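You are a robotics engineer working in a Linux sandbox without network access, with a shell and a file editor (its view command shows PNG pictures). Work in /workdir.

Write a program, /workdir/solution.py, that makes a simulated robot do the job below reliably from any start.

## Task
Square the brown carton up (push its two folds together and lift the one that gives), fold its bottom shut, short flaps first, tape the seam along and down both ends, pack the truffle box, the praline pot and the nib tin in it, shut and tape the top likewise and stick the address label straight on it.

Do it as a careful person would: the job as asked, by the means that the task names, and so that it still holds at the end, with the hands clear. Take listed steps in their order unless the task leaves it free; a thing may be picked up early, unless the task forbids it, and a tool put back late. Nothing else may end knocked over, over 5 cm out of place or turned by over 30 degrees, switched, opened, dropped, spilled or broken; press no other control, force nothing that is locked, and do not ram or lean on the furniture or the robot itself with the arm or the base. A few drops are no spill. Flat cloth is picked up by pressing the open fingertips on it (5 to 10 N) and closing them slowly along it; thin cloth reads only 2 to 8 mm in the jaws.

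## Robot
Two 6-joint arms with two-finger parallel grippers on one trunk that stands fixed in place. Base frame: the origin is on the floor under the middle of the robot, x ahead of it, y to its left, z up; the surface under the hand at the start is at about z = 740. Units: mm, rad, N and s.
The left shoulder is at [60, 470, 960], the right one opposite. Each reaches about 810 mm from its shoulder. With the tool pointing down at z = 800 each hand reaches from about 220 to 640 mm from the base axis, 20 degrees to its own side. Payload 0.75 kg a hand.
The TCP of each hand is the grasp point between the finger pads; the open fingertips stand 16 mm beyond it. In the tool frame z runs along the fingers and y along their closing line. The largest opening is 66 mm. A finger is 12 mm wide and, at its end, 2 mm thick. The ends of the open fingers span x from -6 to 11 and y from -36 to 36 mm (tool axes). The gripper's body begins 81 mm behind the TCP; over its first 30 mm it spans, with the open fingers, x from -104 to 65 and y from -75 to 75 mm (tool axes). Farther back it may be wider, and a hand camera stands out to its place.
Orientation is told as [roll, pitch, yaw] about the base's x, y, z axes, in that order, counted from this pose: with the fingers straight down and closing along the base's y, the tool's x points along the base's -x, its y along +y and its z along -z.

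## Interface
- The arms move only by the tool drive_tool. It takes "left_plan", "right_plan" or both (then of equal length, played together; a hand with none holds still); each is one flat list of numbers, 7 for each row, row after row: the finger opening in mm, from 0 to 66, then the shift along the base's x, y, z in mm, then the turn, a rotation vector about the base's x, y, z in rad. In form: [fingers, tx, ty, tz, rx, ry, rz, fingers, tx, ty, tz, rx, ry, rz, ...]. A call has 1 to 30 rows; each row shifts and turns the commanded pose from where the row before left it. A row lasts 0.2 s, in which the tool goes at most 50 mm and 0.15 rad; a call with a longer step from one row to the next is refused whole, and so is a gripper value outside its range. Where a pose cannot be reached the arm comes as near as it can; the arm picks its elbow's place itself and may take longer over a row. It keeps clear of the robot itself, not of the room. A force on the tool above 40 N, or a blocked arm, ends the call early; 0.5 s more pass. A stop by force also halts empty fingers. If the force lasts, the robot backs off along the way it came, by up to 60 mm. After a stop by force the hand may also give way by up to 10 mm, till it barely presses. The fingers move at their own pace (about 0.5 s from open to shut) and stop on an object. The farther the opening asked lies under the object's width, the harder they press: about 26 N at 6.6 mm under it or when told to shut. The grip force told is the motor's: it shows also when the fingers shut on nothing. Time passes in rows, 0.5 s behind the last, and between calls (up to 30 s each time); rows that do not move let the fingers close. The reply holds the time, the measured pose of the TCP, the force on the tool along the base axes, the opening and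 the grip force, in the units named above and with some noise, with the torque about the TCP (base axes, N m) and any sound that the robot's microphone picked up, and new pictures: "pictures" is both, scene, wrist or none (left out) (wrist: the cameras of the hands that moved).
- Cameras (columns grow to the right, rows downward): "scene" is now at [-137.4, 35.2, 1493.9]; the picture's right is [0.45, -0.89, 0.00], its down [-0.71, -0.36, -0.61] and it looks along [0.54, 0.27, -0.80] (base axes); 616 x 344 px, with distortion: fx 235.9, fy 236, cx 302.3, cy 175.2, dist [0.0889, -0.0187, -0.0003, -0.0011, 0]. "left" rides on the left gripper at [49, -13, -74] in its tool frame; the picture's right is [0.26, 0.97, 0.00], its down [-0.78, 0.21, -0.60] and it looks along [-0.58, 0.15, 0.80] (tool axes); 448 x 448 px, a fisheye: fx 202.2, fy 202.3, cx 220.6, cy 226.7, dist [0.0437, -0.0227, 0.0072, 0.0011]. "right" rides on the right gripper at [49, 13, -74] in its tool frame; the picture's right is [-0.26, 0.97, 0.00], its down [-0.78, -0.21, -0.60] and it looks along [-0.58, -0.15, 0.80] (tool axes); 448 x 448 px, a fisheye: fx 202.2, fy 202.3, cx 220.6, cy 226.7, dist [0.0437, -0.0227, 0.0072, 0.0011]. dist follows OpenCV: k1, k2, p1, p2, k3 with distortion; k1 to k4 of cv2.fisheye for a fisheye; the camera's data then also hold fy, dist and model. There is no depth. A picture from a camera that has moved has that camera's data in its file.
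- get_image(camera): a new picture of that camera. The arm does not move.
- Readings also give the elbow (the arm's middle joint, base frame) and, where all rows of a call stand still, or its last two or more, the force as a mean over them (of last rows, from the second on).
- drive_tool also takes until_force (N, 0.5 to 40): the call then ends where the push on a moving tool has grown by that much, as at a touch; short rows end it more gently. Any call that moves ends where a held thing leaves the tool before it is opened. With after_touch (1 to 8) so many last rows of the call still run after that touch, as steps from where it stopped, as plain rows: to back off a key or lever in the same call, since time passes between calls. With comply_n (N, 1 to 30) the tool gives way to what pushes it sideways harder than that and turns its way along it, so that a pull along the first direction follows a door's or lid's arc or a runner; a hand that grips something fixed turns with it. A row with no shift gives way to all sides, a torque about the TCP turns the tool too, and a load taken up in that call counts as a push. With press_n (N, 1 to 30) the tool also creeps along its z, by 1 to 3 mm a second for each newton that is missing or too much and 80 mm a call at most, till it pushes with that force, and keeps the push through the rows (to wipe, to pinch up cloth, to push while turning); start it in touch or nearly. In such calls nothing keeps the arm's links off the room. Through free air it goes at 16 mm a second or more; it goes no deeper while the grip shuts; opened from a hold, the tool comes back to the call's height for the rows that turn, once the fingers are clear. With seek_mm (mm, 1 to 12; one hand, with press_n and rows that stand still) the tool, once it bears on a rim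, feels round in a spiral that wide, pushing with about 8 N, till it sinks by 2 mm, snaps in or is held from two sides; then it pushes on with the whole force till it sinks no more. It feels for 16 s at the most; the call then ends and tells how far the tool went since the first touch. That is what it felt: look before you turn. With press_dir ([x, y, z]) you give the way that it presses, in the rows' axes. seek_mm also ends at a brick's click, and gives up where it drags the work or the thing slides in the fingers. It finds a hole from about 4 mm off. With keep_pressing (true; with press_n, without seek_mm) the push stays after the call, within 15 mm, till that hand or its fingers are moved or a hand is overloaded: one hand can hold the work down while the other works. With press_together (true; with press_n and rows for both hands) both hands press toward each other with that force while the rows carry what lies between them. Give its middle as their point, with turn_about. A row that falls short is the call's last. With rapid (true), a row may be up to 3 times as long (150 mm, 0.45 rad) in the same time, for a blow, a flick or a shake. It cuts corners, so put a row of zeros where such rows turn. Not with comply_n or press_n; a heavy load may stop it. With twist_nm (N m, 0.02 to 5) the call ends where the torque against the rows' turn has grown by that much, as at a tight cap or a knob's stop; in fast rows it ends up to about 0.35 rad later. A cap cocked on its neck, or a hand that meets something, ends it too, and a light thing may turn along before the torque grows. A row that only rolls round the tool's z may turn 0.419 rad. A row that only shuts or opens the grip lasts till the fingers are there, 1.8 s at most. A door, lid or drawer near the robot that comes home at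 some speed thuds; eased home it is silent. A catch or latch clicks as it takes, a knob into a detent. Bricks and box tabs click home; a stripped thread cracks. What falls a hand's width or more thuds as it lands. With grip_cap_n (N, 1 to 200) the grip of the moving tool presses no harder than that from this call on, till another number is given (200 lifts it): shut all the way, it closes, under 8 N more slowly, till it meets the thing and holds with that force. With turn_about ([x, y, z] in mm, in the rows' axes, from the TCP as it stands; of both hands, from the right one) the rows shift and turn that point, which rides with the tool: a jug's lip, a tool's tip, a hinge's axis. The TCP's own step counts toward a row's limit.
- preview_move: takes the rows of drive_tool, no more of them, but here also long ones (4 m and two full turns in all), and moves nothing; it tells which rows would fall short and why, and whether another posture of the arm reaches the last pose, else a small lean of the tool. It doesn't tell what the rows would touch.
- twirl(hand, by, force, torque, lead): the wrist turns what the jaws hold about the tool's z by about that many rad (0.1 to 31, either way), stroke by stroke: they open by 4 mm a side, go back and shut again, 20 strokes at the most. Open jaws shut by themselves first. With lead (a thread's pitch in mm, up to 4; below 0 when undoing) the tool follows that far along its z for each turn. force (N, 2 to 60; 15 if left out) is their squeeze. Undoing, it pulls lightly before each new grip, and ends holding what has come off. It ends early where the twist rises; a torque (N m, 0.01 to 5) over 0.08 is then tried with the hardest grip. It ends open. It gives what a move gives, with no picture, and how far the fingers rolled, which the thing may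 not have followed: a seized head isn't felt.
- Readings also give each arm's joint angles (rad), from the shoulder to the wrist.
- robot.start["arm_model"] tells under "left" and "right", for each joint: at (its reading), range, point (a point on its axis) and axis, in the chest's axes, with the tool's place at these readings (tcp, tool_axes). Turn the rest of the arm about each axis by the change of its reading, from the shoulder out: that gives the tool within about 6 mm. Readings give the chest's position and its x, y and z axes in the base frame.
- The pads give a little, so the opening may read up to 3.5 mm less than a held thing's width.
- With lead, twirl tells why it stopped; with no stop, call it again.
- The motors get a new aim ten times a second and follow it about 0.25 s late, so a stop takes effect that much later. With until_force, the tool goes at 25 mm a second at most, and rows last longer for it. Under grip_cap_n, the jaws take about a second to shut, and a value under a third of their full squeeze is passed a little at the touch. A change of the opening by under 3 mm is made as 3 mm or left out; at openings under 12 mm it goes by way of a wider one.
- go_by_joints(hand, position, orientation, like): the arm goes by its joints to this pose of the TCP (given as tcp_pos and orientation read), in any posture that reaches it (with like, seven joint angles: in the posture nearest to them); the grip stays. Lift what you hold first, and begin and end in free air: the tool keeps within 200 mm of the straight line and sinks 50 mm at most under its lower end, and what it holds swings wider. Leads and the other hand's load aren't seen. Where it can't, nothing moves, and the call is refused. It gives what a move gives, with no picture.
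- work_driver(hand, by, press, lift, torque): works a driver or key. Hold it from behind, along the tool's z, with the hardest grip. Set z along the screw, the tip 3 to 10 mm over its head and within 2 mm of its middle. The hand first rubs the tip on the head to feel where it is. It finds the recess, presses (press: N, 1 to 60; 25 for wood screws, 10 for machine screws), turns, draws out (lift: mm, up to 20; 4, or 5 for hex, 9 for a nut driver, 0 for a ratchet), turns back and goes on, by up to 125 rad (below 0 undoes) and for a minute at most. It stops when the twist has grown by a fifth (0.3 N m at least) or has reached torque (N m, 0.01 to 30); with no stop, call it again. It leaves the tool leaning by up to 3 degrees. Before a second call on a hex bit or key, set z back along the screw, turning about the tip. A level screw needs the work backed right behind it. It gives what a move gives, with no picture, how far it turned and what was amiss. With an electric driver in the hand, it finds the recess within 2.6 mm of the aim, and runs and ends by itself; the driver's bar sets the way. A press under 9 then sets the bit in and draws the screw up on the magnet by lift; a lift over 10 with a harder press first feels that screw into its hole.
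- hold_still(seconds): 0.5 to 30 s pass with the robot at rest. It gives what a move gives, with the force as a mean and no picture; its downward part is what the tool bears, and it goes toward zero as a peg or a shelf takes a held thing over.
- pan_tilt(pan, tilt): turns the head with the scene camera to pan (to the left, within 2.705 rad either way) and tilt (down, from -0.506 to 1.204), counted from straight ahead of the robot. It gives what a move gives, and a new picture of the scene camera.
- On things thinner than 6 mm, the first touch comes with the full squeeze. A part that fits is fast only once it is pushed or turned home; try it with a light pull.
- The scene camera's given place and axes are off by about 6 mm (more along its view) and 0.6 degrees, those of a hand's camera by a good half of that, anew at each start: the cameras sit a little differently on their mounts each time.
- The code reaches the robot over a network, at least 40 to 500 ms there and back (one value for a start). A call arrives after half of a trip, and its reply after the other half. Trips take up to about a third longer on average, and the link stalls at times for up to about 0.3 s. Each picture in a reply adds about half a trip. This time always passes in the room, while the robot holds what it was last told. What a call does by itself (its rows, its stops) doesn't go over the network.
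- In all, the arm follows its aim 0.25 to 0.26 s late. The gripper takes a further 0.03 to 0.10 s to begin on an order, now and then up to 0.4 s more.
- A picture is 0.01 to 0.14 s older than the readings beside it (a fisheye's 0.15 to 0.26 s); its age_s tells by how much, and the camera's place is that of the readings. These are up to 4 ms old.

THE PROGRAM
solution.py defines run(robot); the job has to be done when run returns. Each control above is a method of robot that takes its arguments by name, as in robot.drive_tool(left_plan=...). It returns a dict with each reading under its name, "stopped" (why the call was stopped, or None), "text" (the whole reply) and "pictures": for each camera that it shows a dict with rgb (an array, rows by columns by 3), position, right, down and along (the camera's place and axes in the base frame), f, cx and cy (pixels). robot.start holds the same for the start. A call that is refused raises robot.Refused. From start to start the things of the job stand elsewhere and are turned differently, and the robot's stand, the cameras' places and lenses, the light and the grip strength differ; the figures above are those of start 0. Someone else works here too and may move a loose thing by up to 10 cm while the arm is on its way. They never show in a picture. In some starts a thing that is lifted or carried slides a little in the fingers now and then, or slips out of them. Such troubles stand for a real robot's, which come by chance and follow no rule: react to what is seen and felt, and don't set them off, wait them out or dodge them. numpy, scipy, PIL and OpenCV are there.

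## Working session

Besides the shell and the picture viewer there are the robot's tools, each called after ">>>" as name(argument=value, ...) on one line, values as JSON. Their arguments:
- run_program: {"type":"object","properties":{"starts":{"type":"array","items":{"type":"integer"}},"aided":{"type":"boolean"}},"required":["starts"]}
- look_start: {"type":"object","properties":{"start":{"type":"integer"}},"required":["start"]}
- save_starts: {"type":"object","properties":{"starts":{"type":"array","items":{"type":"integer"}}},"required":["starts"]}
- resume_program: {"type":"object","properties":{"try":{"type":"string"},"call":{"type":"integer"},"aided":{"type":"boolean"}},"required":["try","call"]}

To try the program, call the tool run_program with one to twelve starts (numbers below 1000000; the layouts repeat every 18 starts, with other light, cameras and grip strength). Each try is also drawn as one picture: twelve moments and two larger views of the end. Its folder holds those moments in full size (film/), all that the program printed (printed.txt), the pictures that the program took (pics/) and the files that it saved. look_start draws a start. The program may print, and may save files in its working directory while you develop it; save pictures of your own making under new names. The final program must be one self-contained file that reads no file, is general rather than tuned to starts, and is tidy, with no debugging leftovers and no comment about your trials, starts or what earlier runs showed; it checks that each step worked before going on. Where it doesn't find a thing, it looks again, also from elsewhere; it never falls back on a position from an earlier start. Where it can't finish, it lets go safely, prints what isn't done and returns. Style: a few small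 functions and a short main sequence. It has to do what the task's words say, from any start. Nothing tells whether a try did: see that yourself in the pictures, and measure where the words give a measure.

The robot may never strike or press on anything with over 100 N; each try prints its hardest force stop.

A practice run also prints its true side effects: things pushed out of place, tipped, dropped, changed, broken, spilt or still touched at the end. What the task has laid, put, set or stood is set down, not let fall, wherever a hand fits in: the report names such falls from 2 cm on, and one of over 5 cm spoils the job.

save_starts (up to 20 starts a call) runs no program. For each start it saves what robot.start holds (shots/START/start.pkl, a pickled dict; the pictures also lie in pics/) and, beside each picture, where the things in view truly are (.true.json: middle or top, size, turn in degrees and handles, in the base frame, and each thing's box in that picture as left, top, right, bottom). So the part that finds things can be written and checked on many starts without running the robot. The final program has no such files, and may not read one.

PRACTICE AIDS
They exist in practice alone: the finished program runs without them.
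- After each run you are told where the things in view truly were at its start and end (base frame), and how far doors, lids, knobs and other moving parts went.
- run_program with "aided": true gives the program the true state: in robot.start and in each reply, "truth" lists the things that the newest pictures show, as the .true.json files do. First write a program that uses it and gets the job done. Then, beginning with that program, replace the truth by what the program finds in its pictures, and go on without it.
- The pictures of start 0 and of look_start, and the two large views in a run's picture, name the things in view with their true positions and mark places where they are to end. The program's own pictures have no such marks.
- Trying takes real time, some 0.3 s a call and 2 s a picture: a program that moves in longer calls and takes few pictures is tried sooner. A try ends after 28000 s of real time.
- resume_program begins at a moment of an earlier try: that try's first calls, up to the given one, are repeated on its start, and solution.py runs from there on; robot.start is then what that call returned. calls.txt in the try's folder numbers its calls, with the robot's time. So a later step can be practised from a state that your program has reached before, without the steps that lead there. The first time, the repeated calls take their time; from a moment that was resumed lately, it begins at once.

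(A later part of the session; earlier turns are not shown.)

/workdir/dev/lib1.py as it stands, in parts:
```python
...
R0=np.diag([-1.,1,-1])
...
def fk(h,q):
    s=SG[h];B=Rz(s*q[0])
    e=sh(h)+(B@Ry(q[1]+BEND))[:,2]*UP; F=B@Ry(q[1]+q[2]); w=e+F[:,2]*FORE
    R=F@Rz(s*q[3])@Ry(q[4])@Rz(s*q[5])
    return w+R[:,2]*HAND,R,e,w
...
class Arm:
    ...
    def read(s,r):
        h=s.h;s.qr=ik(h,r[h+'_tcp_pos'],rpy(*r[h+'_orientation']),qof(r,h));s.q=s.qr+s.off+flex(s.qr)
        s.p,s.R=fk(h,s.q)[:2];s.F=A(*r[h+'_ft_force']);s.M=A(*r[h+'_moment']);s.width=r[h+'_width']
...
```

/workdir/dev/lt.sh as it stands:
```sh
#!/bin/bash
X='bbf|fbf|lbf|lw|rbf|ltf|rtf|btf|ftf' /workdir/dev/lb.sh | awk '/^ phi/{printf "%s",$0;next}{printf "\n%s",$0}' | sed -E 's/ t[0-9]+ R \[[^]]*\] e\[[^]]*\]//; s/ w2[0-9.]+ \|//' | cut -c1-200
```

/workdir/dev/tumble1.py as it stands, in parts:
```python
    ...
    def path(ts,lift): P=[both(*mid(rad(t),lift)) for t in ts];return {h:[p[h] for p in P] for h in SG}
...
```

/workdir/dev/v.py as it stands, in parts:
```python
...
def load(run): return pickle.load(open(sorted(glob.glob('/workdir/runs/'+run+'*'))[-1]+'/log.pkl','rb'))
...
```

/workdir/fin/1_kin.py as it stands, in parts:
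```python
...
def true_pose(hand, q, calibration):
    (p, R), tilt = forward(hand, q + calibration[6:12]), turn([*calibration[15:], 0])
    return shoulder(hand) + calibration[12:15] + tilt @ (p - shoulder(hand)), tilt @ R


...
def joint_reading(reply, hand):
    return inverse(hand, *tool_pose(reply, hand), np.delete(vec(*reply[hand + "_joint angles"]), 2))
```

```bash
cd /workdir && python3 -c "
import pickle,numpy as np
np.set_printoptions(precision=0,suppress=True,linewidth=200)
L=pickle.load(open('dev/layouts.pkl','rb'))
for k in (range(len(L)) if isinstance(L,list) else L):
    print(k,' '.join('%s %s'%(n[:3] if n!='truffle box' else 'box',np.round(np.array(v,float)).astype(int).tolist()) for n,v in L[k].items()))
"; cat dev/layouts.py | head -30; ls runs | tail -5; cat runs/064_start0/calls.txt | head -5
```

```text
0 car [480, -130, 90] box [578, 88, 3] pra [405, 134, 6] nib [380, 346, 5] add [615, 200, 0] tap [508, -465, 11]
1 car [480, -130, 90] box [495, 131, 169] pra [369, 118, -7] nib [342, 278, -19] add [615, 200, 0] tap [505, -464, 10]
2 car [512, -187, 91] box [585, 83, -62] pra [472, 274, 31] nib [414, 148, 168] add [616, 263, -32] tap [566, -441, 18]
3 car [464, -162, 111] box [464, 281, 29] pra [399, 171, 175] nib [342, 308, 168] add [641, 169, 29] tap [624, -480, 0]
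4 car [384, -223, 102] box [473, 243, -52] pra [446, 106, 103] nib [310, 284, -172] add [591, 36, 26] tap [502, -454, 17]
5 car [507, -128, 90] box [505, 219, 112] pra [396, 134, 70] nib [405, 275, -57] add [680, 173, 36] tap [629, -464, -5]
6 car [425, -179, 114] box [475, 250, 8] pra [395, 113, 51] nib [267, 304, -92] add [569, 57, 23] tap [555, -440, 8]
7 car [455, -180, 84] box [474, 111, -94] pra [470, 268, -172] nib [387, 317, 5] add [638, 195, -16] tap [491, -495, 23]
8 car [490, -181, 79] box [490, 204, -55] pra [381, 294, -32] nib [379, 129, 10] add [634, 168, 9] tap [484, -482, 2]
9 car [490, -141, 98] box [342, 144, -13] pra [603, 88, 32] nib [338, 292, 52] add [477, 260, 4] tap [449, -514, -10]
10 car [430, -180, 90] box [444, 230, 160] pra [481, 63, 4] nib [381, 107, -17] add [565, 150, 0] tap [457, -510, 10]
11 car [450, -144, 80] box [507, 217, -117] pra [444, 95, 75] nib [348, 224, -139] add [615, 150, 0] tap [509, -514, 9]
12 car [432, -110, 87] box [446, 242, 88] pra [361, 165, -37] nib [335, 306, -50] add [615, 200, 0] tap [507, -471, 10]
13 car [389, -107, 65] box [370, 202, 4] pra [352, 289, 96] nib [491, 276, 103] add [620, 119, -15] tap [503, -452, 17]
14 car [501, -212, 74] box [400, 187, 78] pra [458, 61, -46] nib [616, 263, 177] add [637, 104, 20] tap [484, -525, 8]
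15 car [430, -180, 90] box [485, 156, 97] pra [336, 164, -71] nib [350, 289, 134] add [565, 150, 0] tap [457, -509, 10]
16 car [480, -130, 90] box [491, 250, -16] pra [433, 100, 143] nib [419, 339, 61] add [615, 200, 0] tap [509, -468, 10]
17 car [480, -130, 90] box [383, 289, -99] pra [325, 136, 30] nib [563, 90, 97] add [615, 200, 0] tap [507, -465, 10]
import json,glob,numpy as np,cv2,pickle
ims=[]
for s in range(18):
    T={}
    for f in glob.glob('/workdir/shots/%d/pics/*.true.json'%s):
        d=json.load(open(f))
        for t in (d if isinstance(d,list) else d['things']): T[t['name']]=t
    im=np.full((230,400,3),255,np.uint8);P=lambda p:(int(190-p[1]*.3),int(280-p[0]*.3))
    for v in range(-600,900,100):
        cv2.line(im,P((v,-700)),P((v,700)),(200,200,200) if v!=400 else (255,150,150));cv2.line(im,P((0,v)),P((1000,v)),(225,225,225) if v else (255,150,150))
    def box(c,yaw,a,b,col):
        u=np.array([np.cos(np.radians(yaw)),np.sin(np.radians(yaw))]);v=np.array([-u[1],u[0]])
        cv2.polylines(im,[np.array([P(np.array(c[:2])+i*u*a/2+j*v*b/2) for i,j in((1,1),(1,-1),(-1,-1),(-1,1))])],True,col,2)
    for n,col in(('truffle box',(0,0,255)),('praline pot',(0,160,255)),('nib tin',(160,160,0)),('address label',(0,0,0)),('red tape gun',(0,0,150)),('label feeder',(99,99,99))):
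        if n in T: t=T[n];box(t['centre'],t['yaw'],*t['size'][:2],col)
    t=T['brown carton inside'];y=np.radians(t['yaw']);u=np.array([np.cos(y),np.sin(y)]);v=np.array([-u[1],u[0]])
    c=np.array(t['top'][:2])+v*42+u*75;box(c,t['yaw'],370,246,(50,100,150))
    cv2.putText(im,str(s),(3,14),0,.5,(0,0,0));ims.append(im)
    print(s,c.round(),t['yaw']+90,t['size'],[ (T[n]['centre'][:2],T[n]['yaw']) for n in('red tape gun',) if n in T],sorted(set(T)-{n for n in T if 'brown' in n}-{'truffle box','praline pot','nib tin','address label','red tape gun'}))
ims+=[ims[0]*0]*2
cv2.imwrite('/tmp/m.png',np.vstack([np.hstack(ims[i:i+4]) for i in range(0,20,4)]))
063_start0
064_start0
064_start13
064_start4
064_start5
1 1.4 s pan_tilt
2 4.2 s drive_tool
3 5.2 s drive_tool
4 8.5 s drive_tool
5 9.5 s drive_tool
```

View /workdir/start0/pics/000_scene.png

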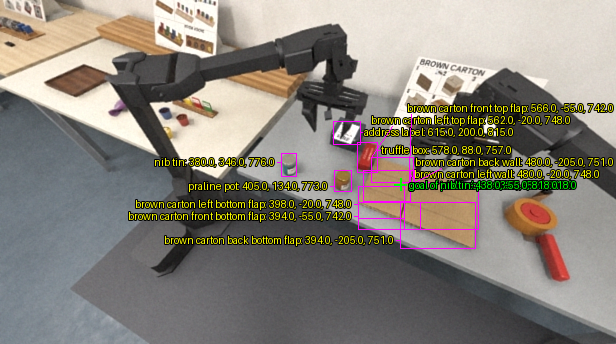

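```bash
cd /workdir && python3 dev/layouts.py >/dev/null; python3 - <<'E'
import json,glob
T={}
for f in glob.glob('/workdir/shots/0/pics/*.true.json'):
    d=json.load(open(f))
    for t in (d if isinstance(d,list) else d['things']): T[t['name']]=t
for n in ('brown carton','brown carton left wall','brown carton left top flap','brown carton inside','red tape gun','address label','praline pot','label feeder'):
    if n in T: print({k:v for k,v in T[n].items() if k!='box'})
print(list(T))
E
```

```text
{'name': 'brown carton left wall', 'centre': [480.0, -20.0, 748.0], 'moves': 'turns', 'axis': [-1.0, 0.0, 0.0], 'pivot': [480.0, -95.0, 749.0], 'now': 2.0, 'shut_open': [90.0, 0.0]}
{'name': 'brown carton left top flap', 'centre': [562.0, -20.0, 748.0], 'handles': [[592.0, -20.0, 748.0]], 'moves': 'turns', 'axis': [0.0, 1.0, -0.03], 'pivot': [524.0, -20.0, 748.0], 'now': 0.0, 'shut_open': [90.0, 0.0]}
{'name': 'brown carton inside', 'top': [438.0, -55.0, 818.0], 'size': [208.0, 138.0], 'yaw': -90.0}
{'name': 'address label', 'centre': [615.0, 200.0, 815.0], 'size': [76.0, 114.0, 0.0], 'yaw': -90.0, 'tilt': 0, 'foot_top_z': [814.0, 816.0]}
{'name': 'praline pot', 'centre': [405.0, 134.0, 773.0], 'size': [54.0, 54.0, 67.0], 'yaw': 6.0, 'tilt': 0, 'foot_top_z': [740.0, 807.0]}
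['truffle box', 'brown carton inside', 'praline pot', 'nib tin', 'address label', 'brown carton left bottom flap', 'brown carton front bottom flap', 'brown carton back bottom flap', 'brown carton left wall', 'brown carton back wall', 'brown carton left top flap', 'brown carton front top flap']
```

View /tmp/m.png

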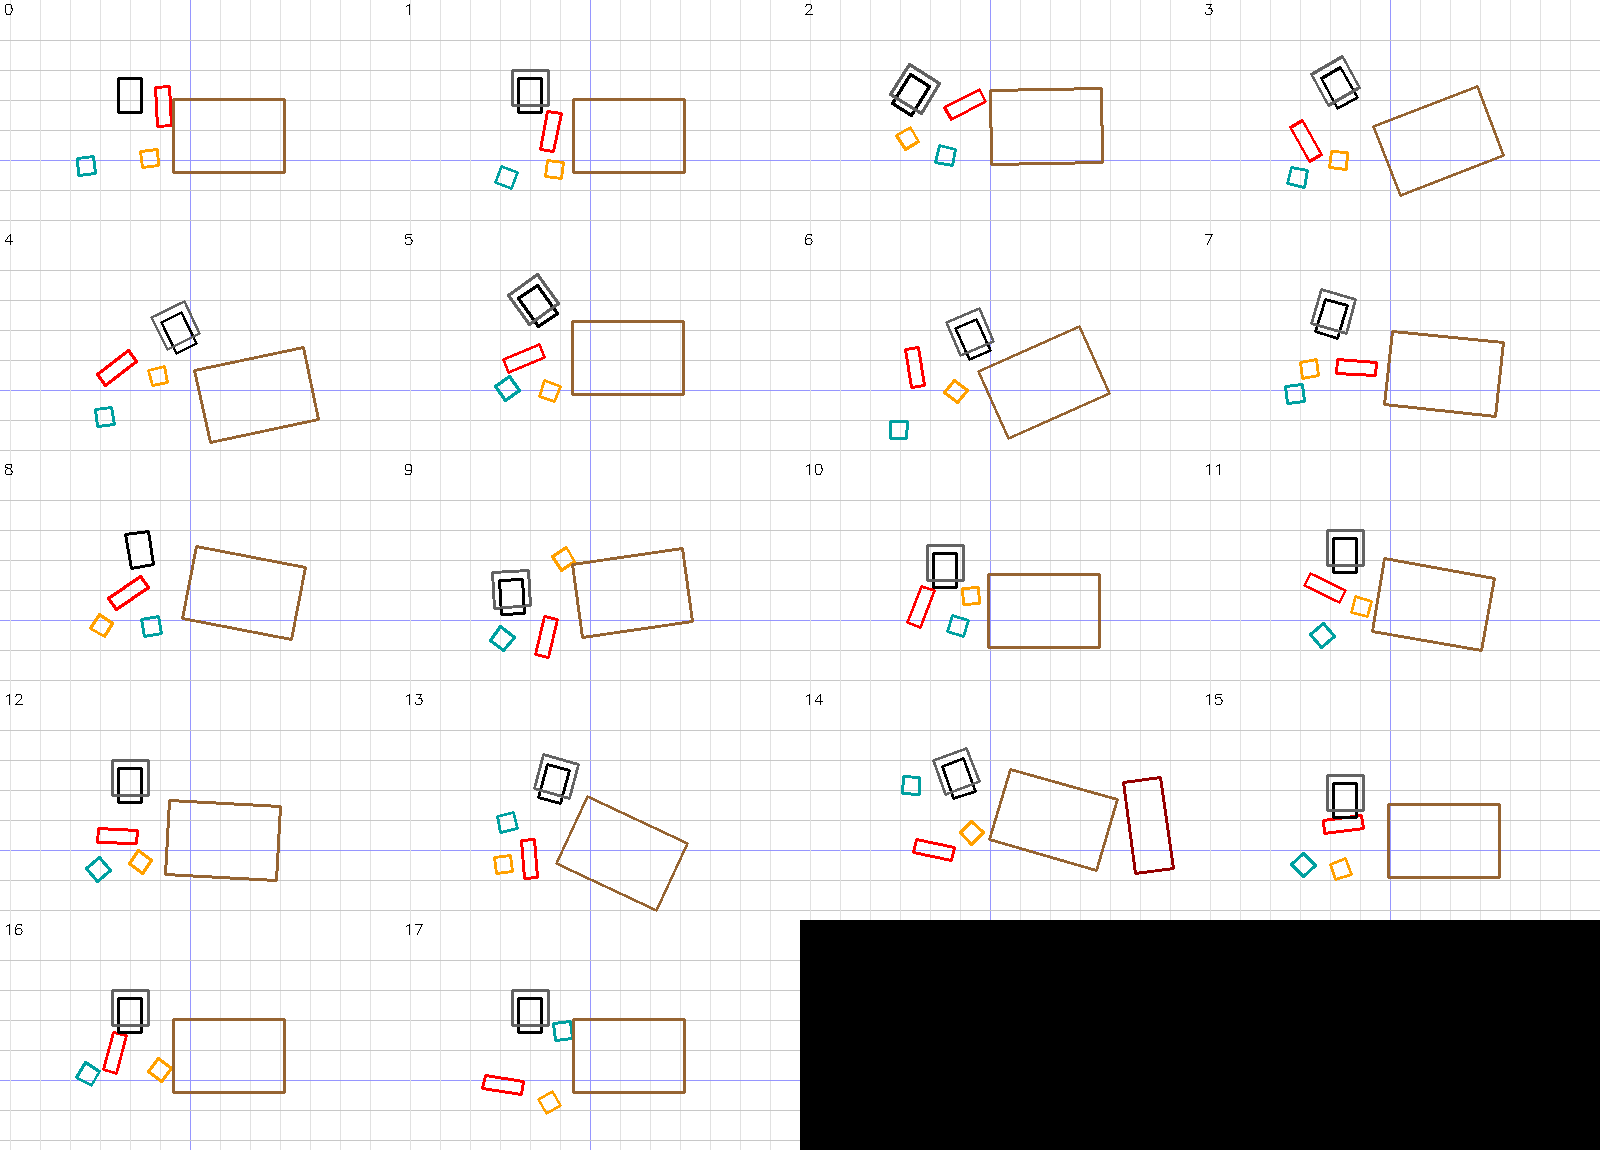

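```bash
cd /workdir && cat > /tmp/bias.py <<'E'
exec(open('/workdir/dev/v.py').read())
sys.path.insert(0,'/workdir/dev');import lib1
cal=pickle.load(open('dev/cal_start0.pkl','rb'))
for run,tags in (('024',None),('037',None),('038',None),('051',None),('053',None),('055',None),('061',None),('062',None),('063',None)):
    L=load(run+'_start0');seen=set();out=[]
    for r in L:
        t=r.get('tag')
        if t in('drag','squeeze','a55','a135','pinch','down','s50','s95','w26','l40','l88','grip','hold','press','s20','leg','lift','turn','lay','Lhold') and t not in seen and 'q_left' in r:
            seen.add(t);o=t
            for h in HANDS:
                p,R=true_pose(h,joint_reading(r,h),cal[h]);p0,R0=lib1.fk(h,r['q_'+h])[:2]
                if p[2]<1000: o+=' %s%s'%(h[0],np.round(p+16*R[:,2]-p0-16*R0[:,2]).astype(int).tolist())
            out.append(o.replace(', ',','))
    print(run,' | '.join(out))
E
python3 /tmp/bias.py; grep -n "joints" runs/024_start0/calls.txt runs/03[5-8]_start0/calls.txt | head; grep -E "drag|squeeze|a55|a58|a102|a135|pinch|down|near" runs/024_start0/log.txt | cut -c1-220
```

```text
024 drag l[-9,5,2] r[0,3,0] | squeeze l[-6,5,2] r[1,4,1] | a55 l[-6,5,2] r[0,4,0] | a135 r[0,3,0] | pinch r[1,3,0] | down r[-1,4,-1]
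037 pinch r[1,3,0] | down r[-1,4,-1] | s50 l[-6,5,3] r[-1,5,-1] | s95 l[-6,5,3] r[-1,4,-1] | w26 r[-1,2,-1] | grip r[3,5,2] | lift r[2,5,2]
038 l40 l[-5,6,2] r[-1,3,-1] | l88 l[-4,6,2] r[-1,3,-1] | grip r[3,5,2] | lift r[2,5,2]
051 lift l[-6,3,2] r[1,5,0] | turn l[-6,4,2] r[0,5,0] | down l[-6,3,2] r[1,5,0]
053 grip l[-6,6,2] | lift l[-7,6,2] | down l[-6,3,1]
055 s50 l[-6,4,3] r[0,4,0] | down l[-7,4,3] r[0,3,0] | w26 l[-7,4,3] r[0,3,0] | hold l[-6,4,3] r[0,2,-1] | press l[-6,4,3] r[0,2,-1] | l40 l[-6,4,3] r[0,2,0] | l88 l[-7,4,3] r[0,2,0]
061 grip r[3,5,2] | lift r[2,5,2] | hold l[-5,5,3] | press l[-5,5,3] r[1,6,0] | leg l[-5,5,3] r[0,6,0] | turn l[-5,5,3] | Lhold l[-4,6,2] | s20 l[-4,6,2] | s95 l[-4,6,2] | down l[-5,6,2] r[3,5,2]
062 pinch l[-8,6,2] r[0,5,0]
063 lay l[-6,5,1] r[0,5,0] | press l[-6,5,1] r[-1,3,0]
4 drag t12  R [ 399 -204  769] e[4.  1.4 4.7] 0.9d F[ 6  4 -1] w66.0 | 
7 near t19  L [416  51 854] e[-0.9  0.4 -5.8] 1.0d F[-4  4  1] w66.0 R [ 411 -363  840] e[-0.1  1.8  2.1] 0.2d F[ 7  0 -3] w66.0 | 
11 squeeze t28  R [ 417 -334  761] e[  6.  -11.4  -1.5] 1.2d F[-4 -8  4] w66.0 | 
12 a55 t34  R [ 419 -269  882] e[ 6.6 -3.8  4.2] 1.4d F[ 0 -3 -4] w66.0 | lw=56 ltf=0 lbf=0 bw=124 rbf=-0 ftf=0 btf=0 bbf=0 fbf=0
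13 a58 t35  L [420  46 755] e[ 3.2  5.9 -6.3] 1.0d F[ 8 -8 -6] w66.0 R [ 418 -275  887] e[ 5.8 -1.4  3.5] 1.3d F[ 6  1 -3] w66.0 | lw=55 ltf=0 lbf=0 bw=125 rbf=-0 btf=0 ftf=0 fbf=0 bbf=0
17 a102 t45  L [423 -97 756] e[ 7.9  3.9 -0. ] 0.9d F[1 3 2] w66.0 R [ 419 -317  908] e[ 7.1 -3.8  4.9] 1.3d F[-5 -4  5] w65.8 | lw=101 ltf=0 lbf=0 bw=79 rbf=-0 btf=0 ftf=0 bbf=0 fbf=0
21 a135 t56  R [ 414 -222  866] e[ 7.1 -0.3  9.2] 1.8d F[-5 -6 13] w66.0 | rw=135 rtf=-0 bw=45 rbf=-0 btf=0 ftf=0 bbf=0 fbf=0 lw=135 ltf=0
29 pinch t84  R [ 351 -191  895] e[-0.7  1.9 -0.4] 0.2d F[-1 -1  3] w2.6 | bbf=0 bw=88 lbf=-0 btf=0 lw=92 rbf=-0 rw=92 fbf=0 ltf=0 rtf=-0
34 down t96  R [ 478 -171  920] e[ 1.3 -0.9  2.9] 0.1d F[-1  0  5] w2.6 | bbf=0 bw=90 lbf=-0 btf=0 lw=90 rbf=-0 rw=90 fbf=0 ltf=0 rtf=-0
```

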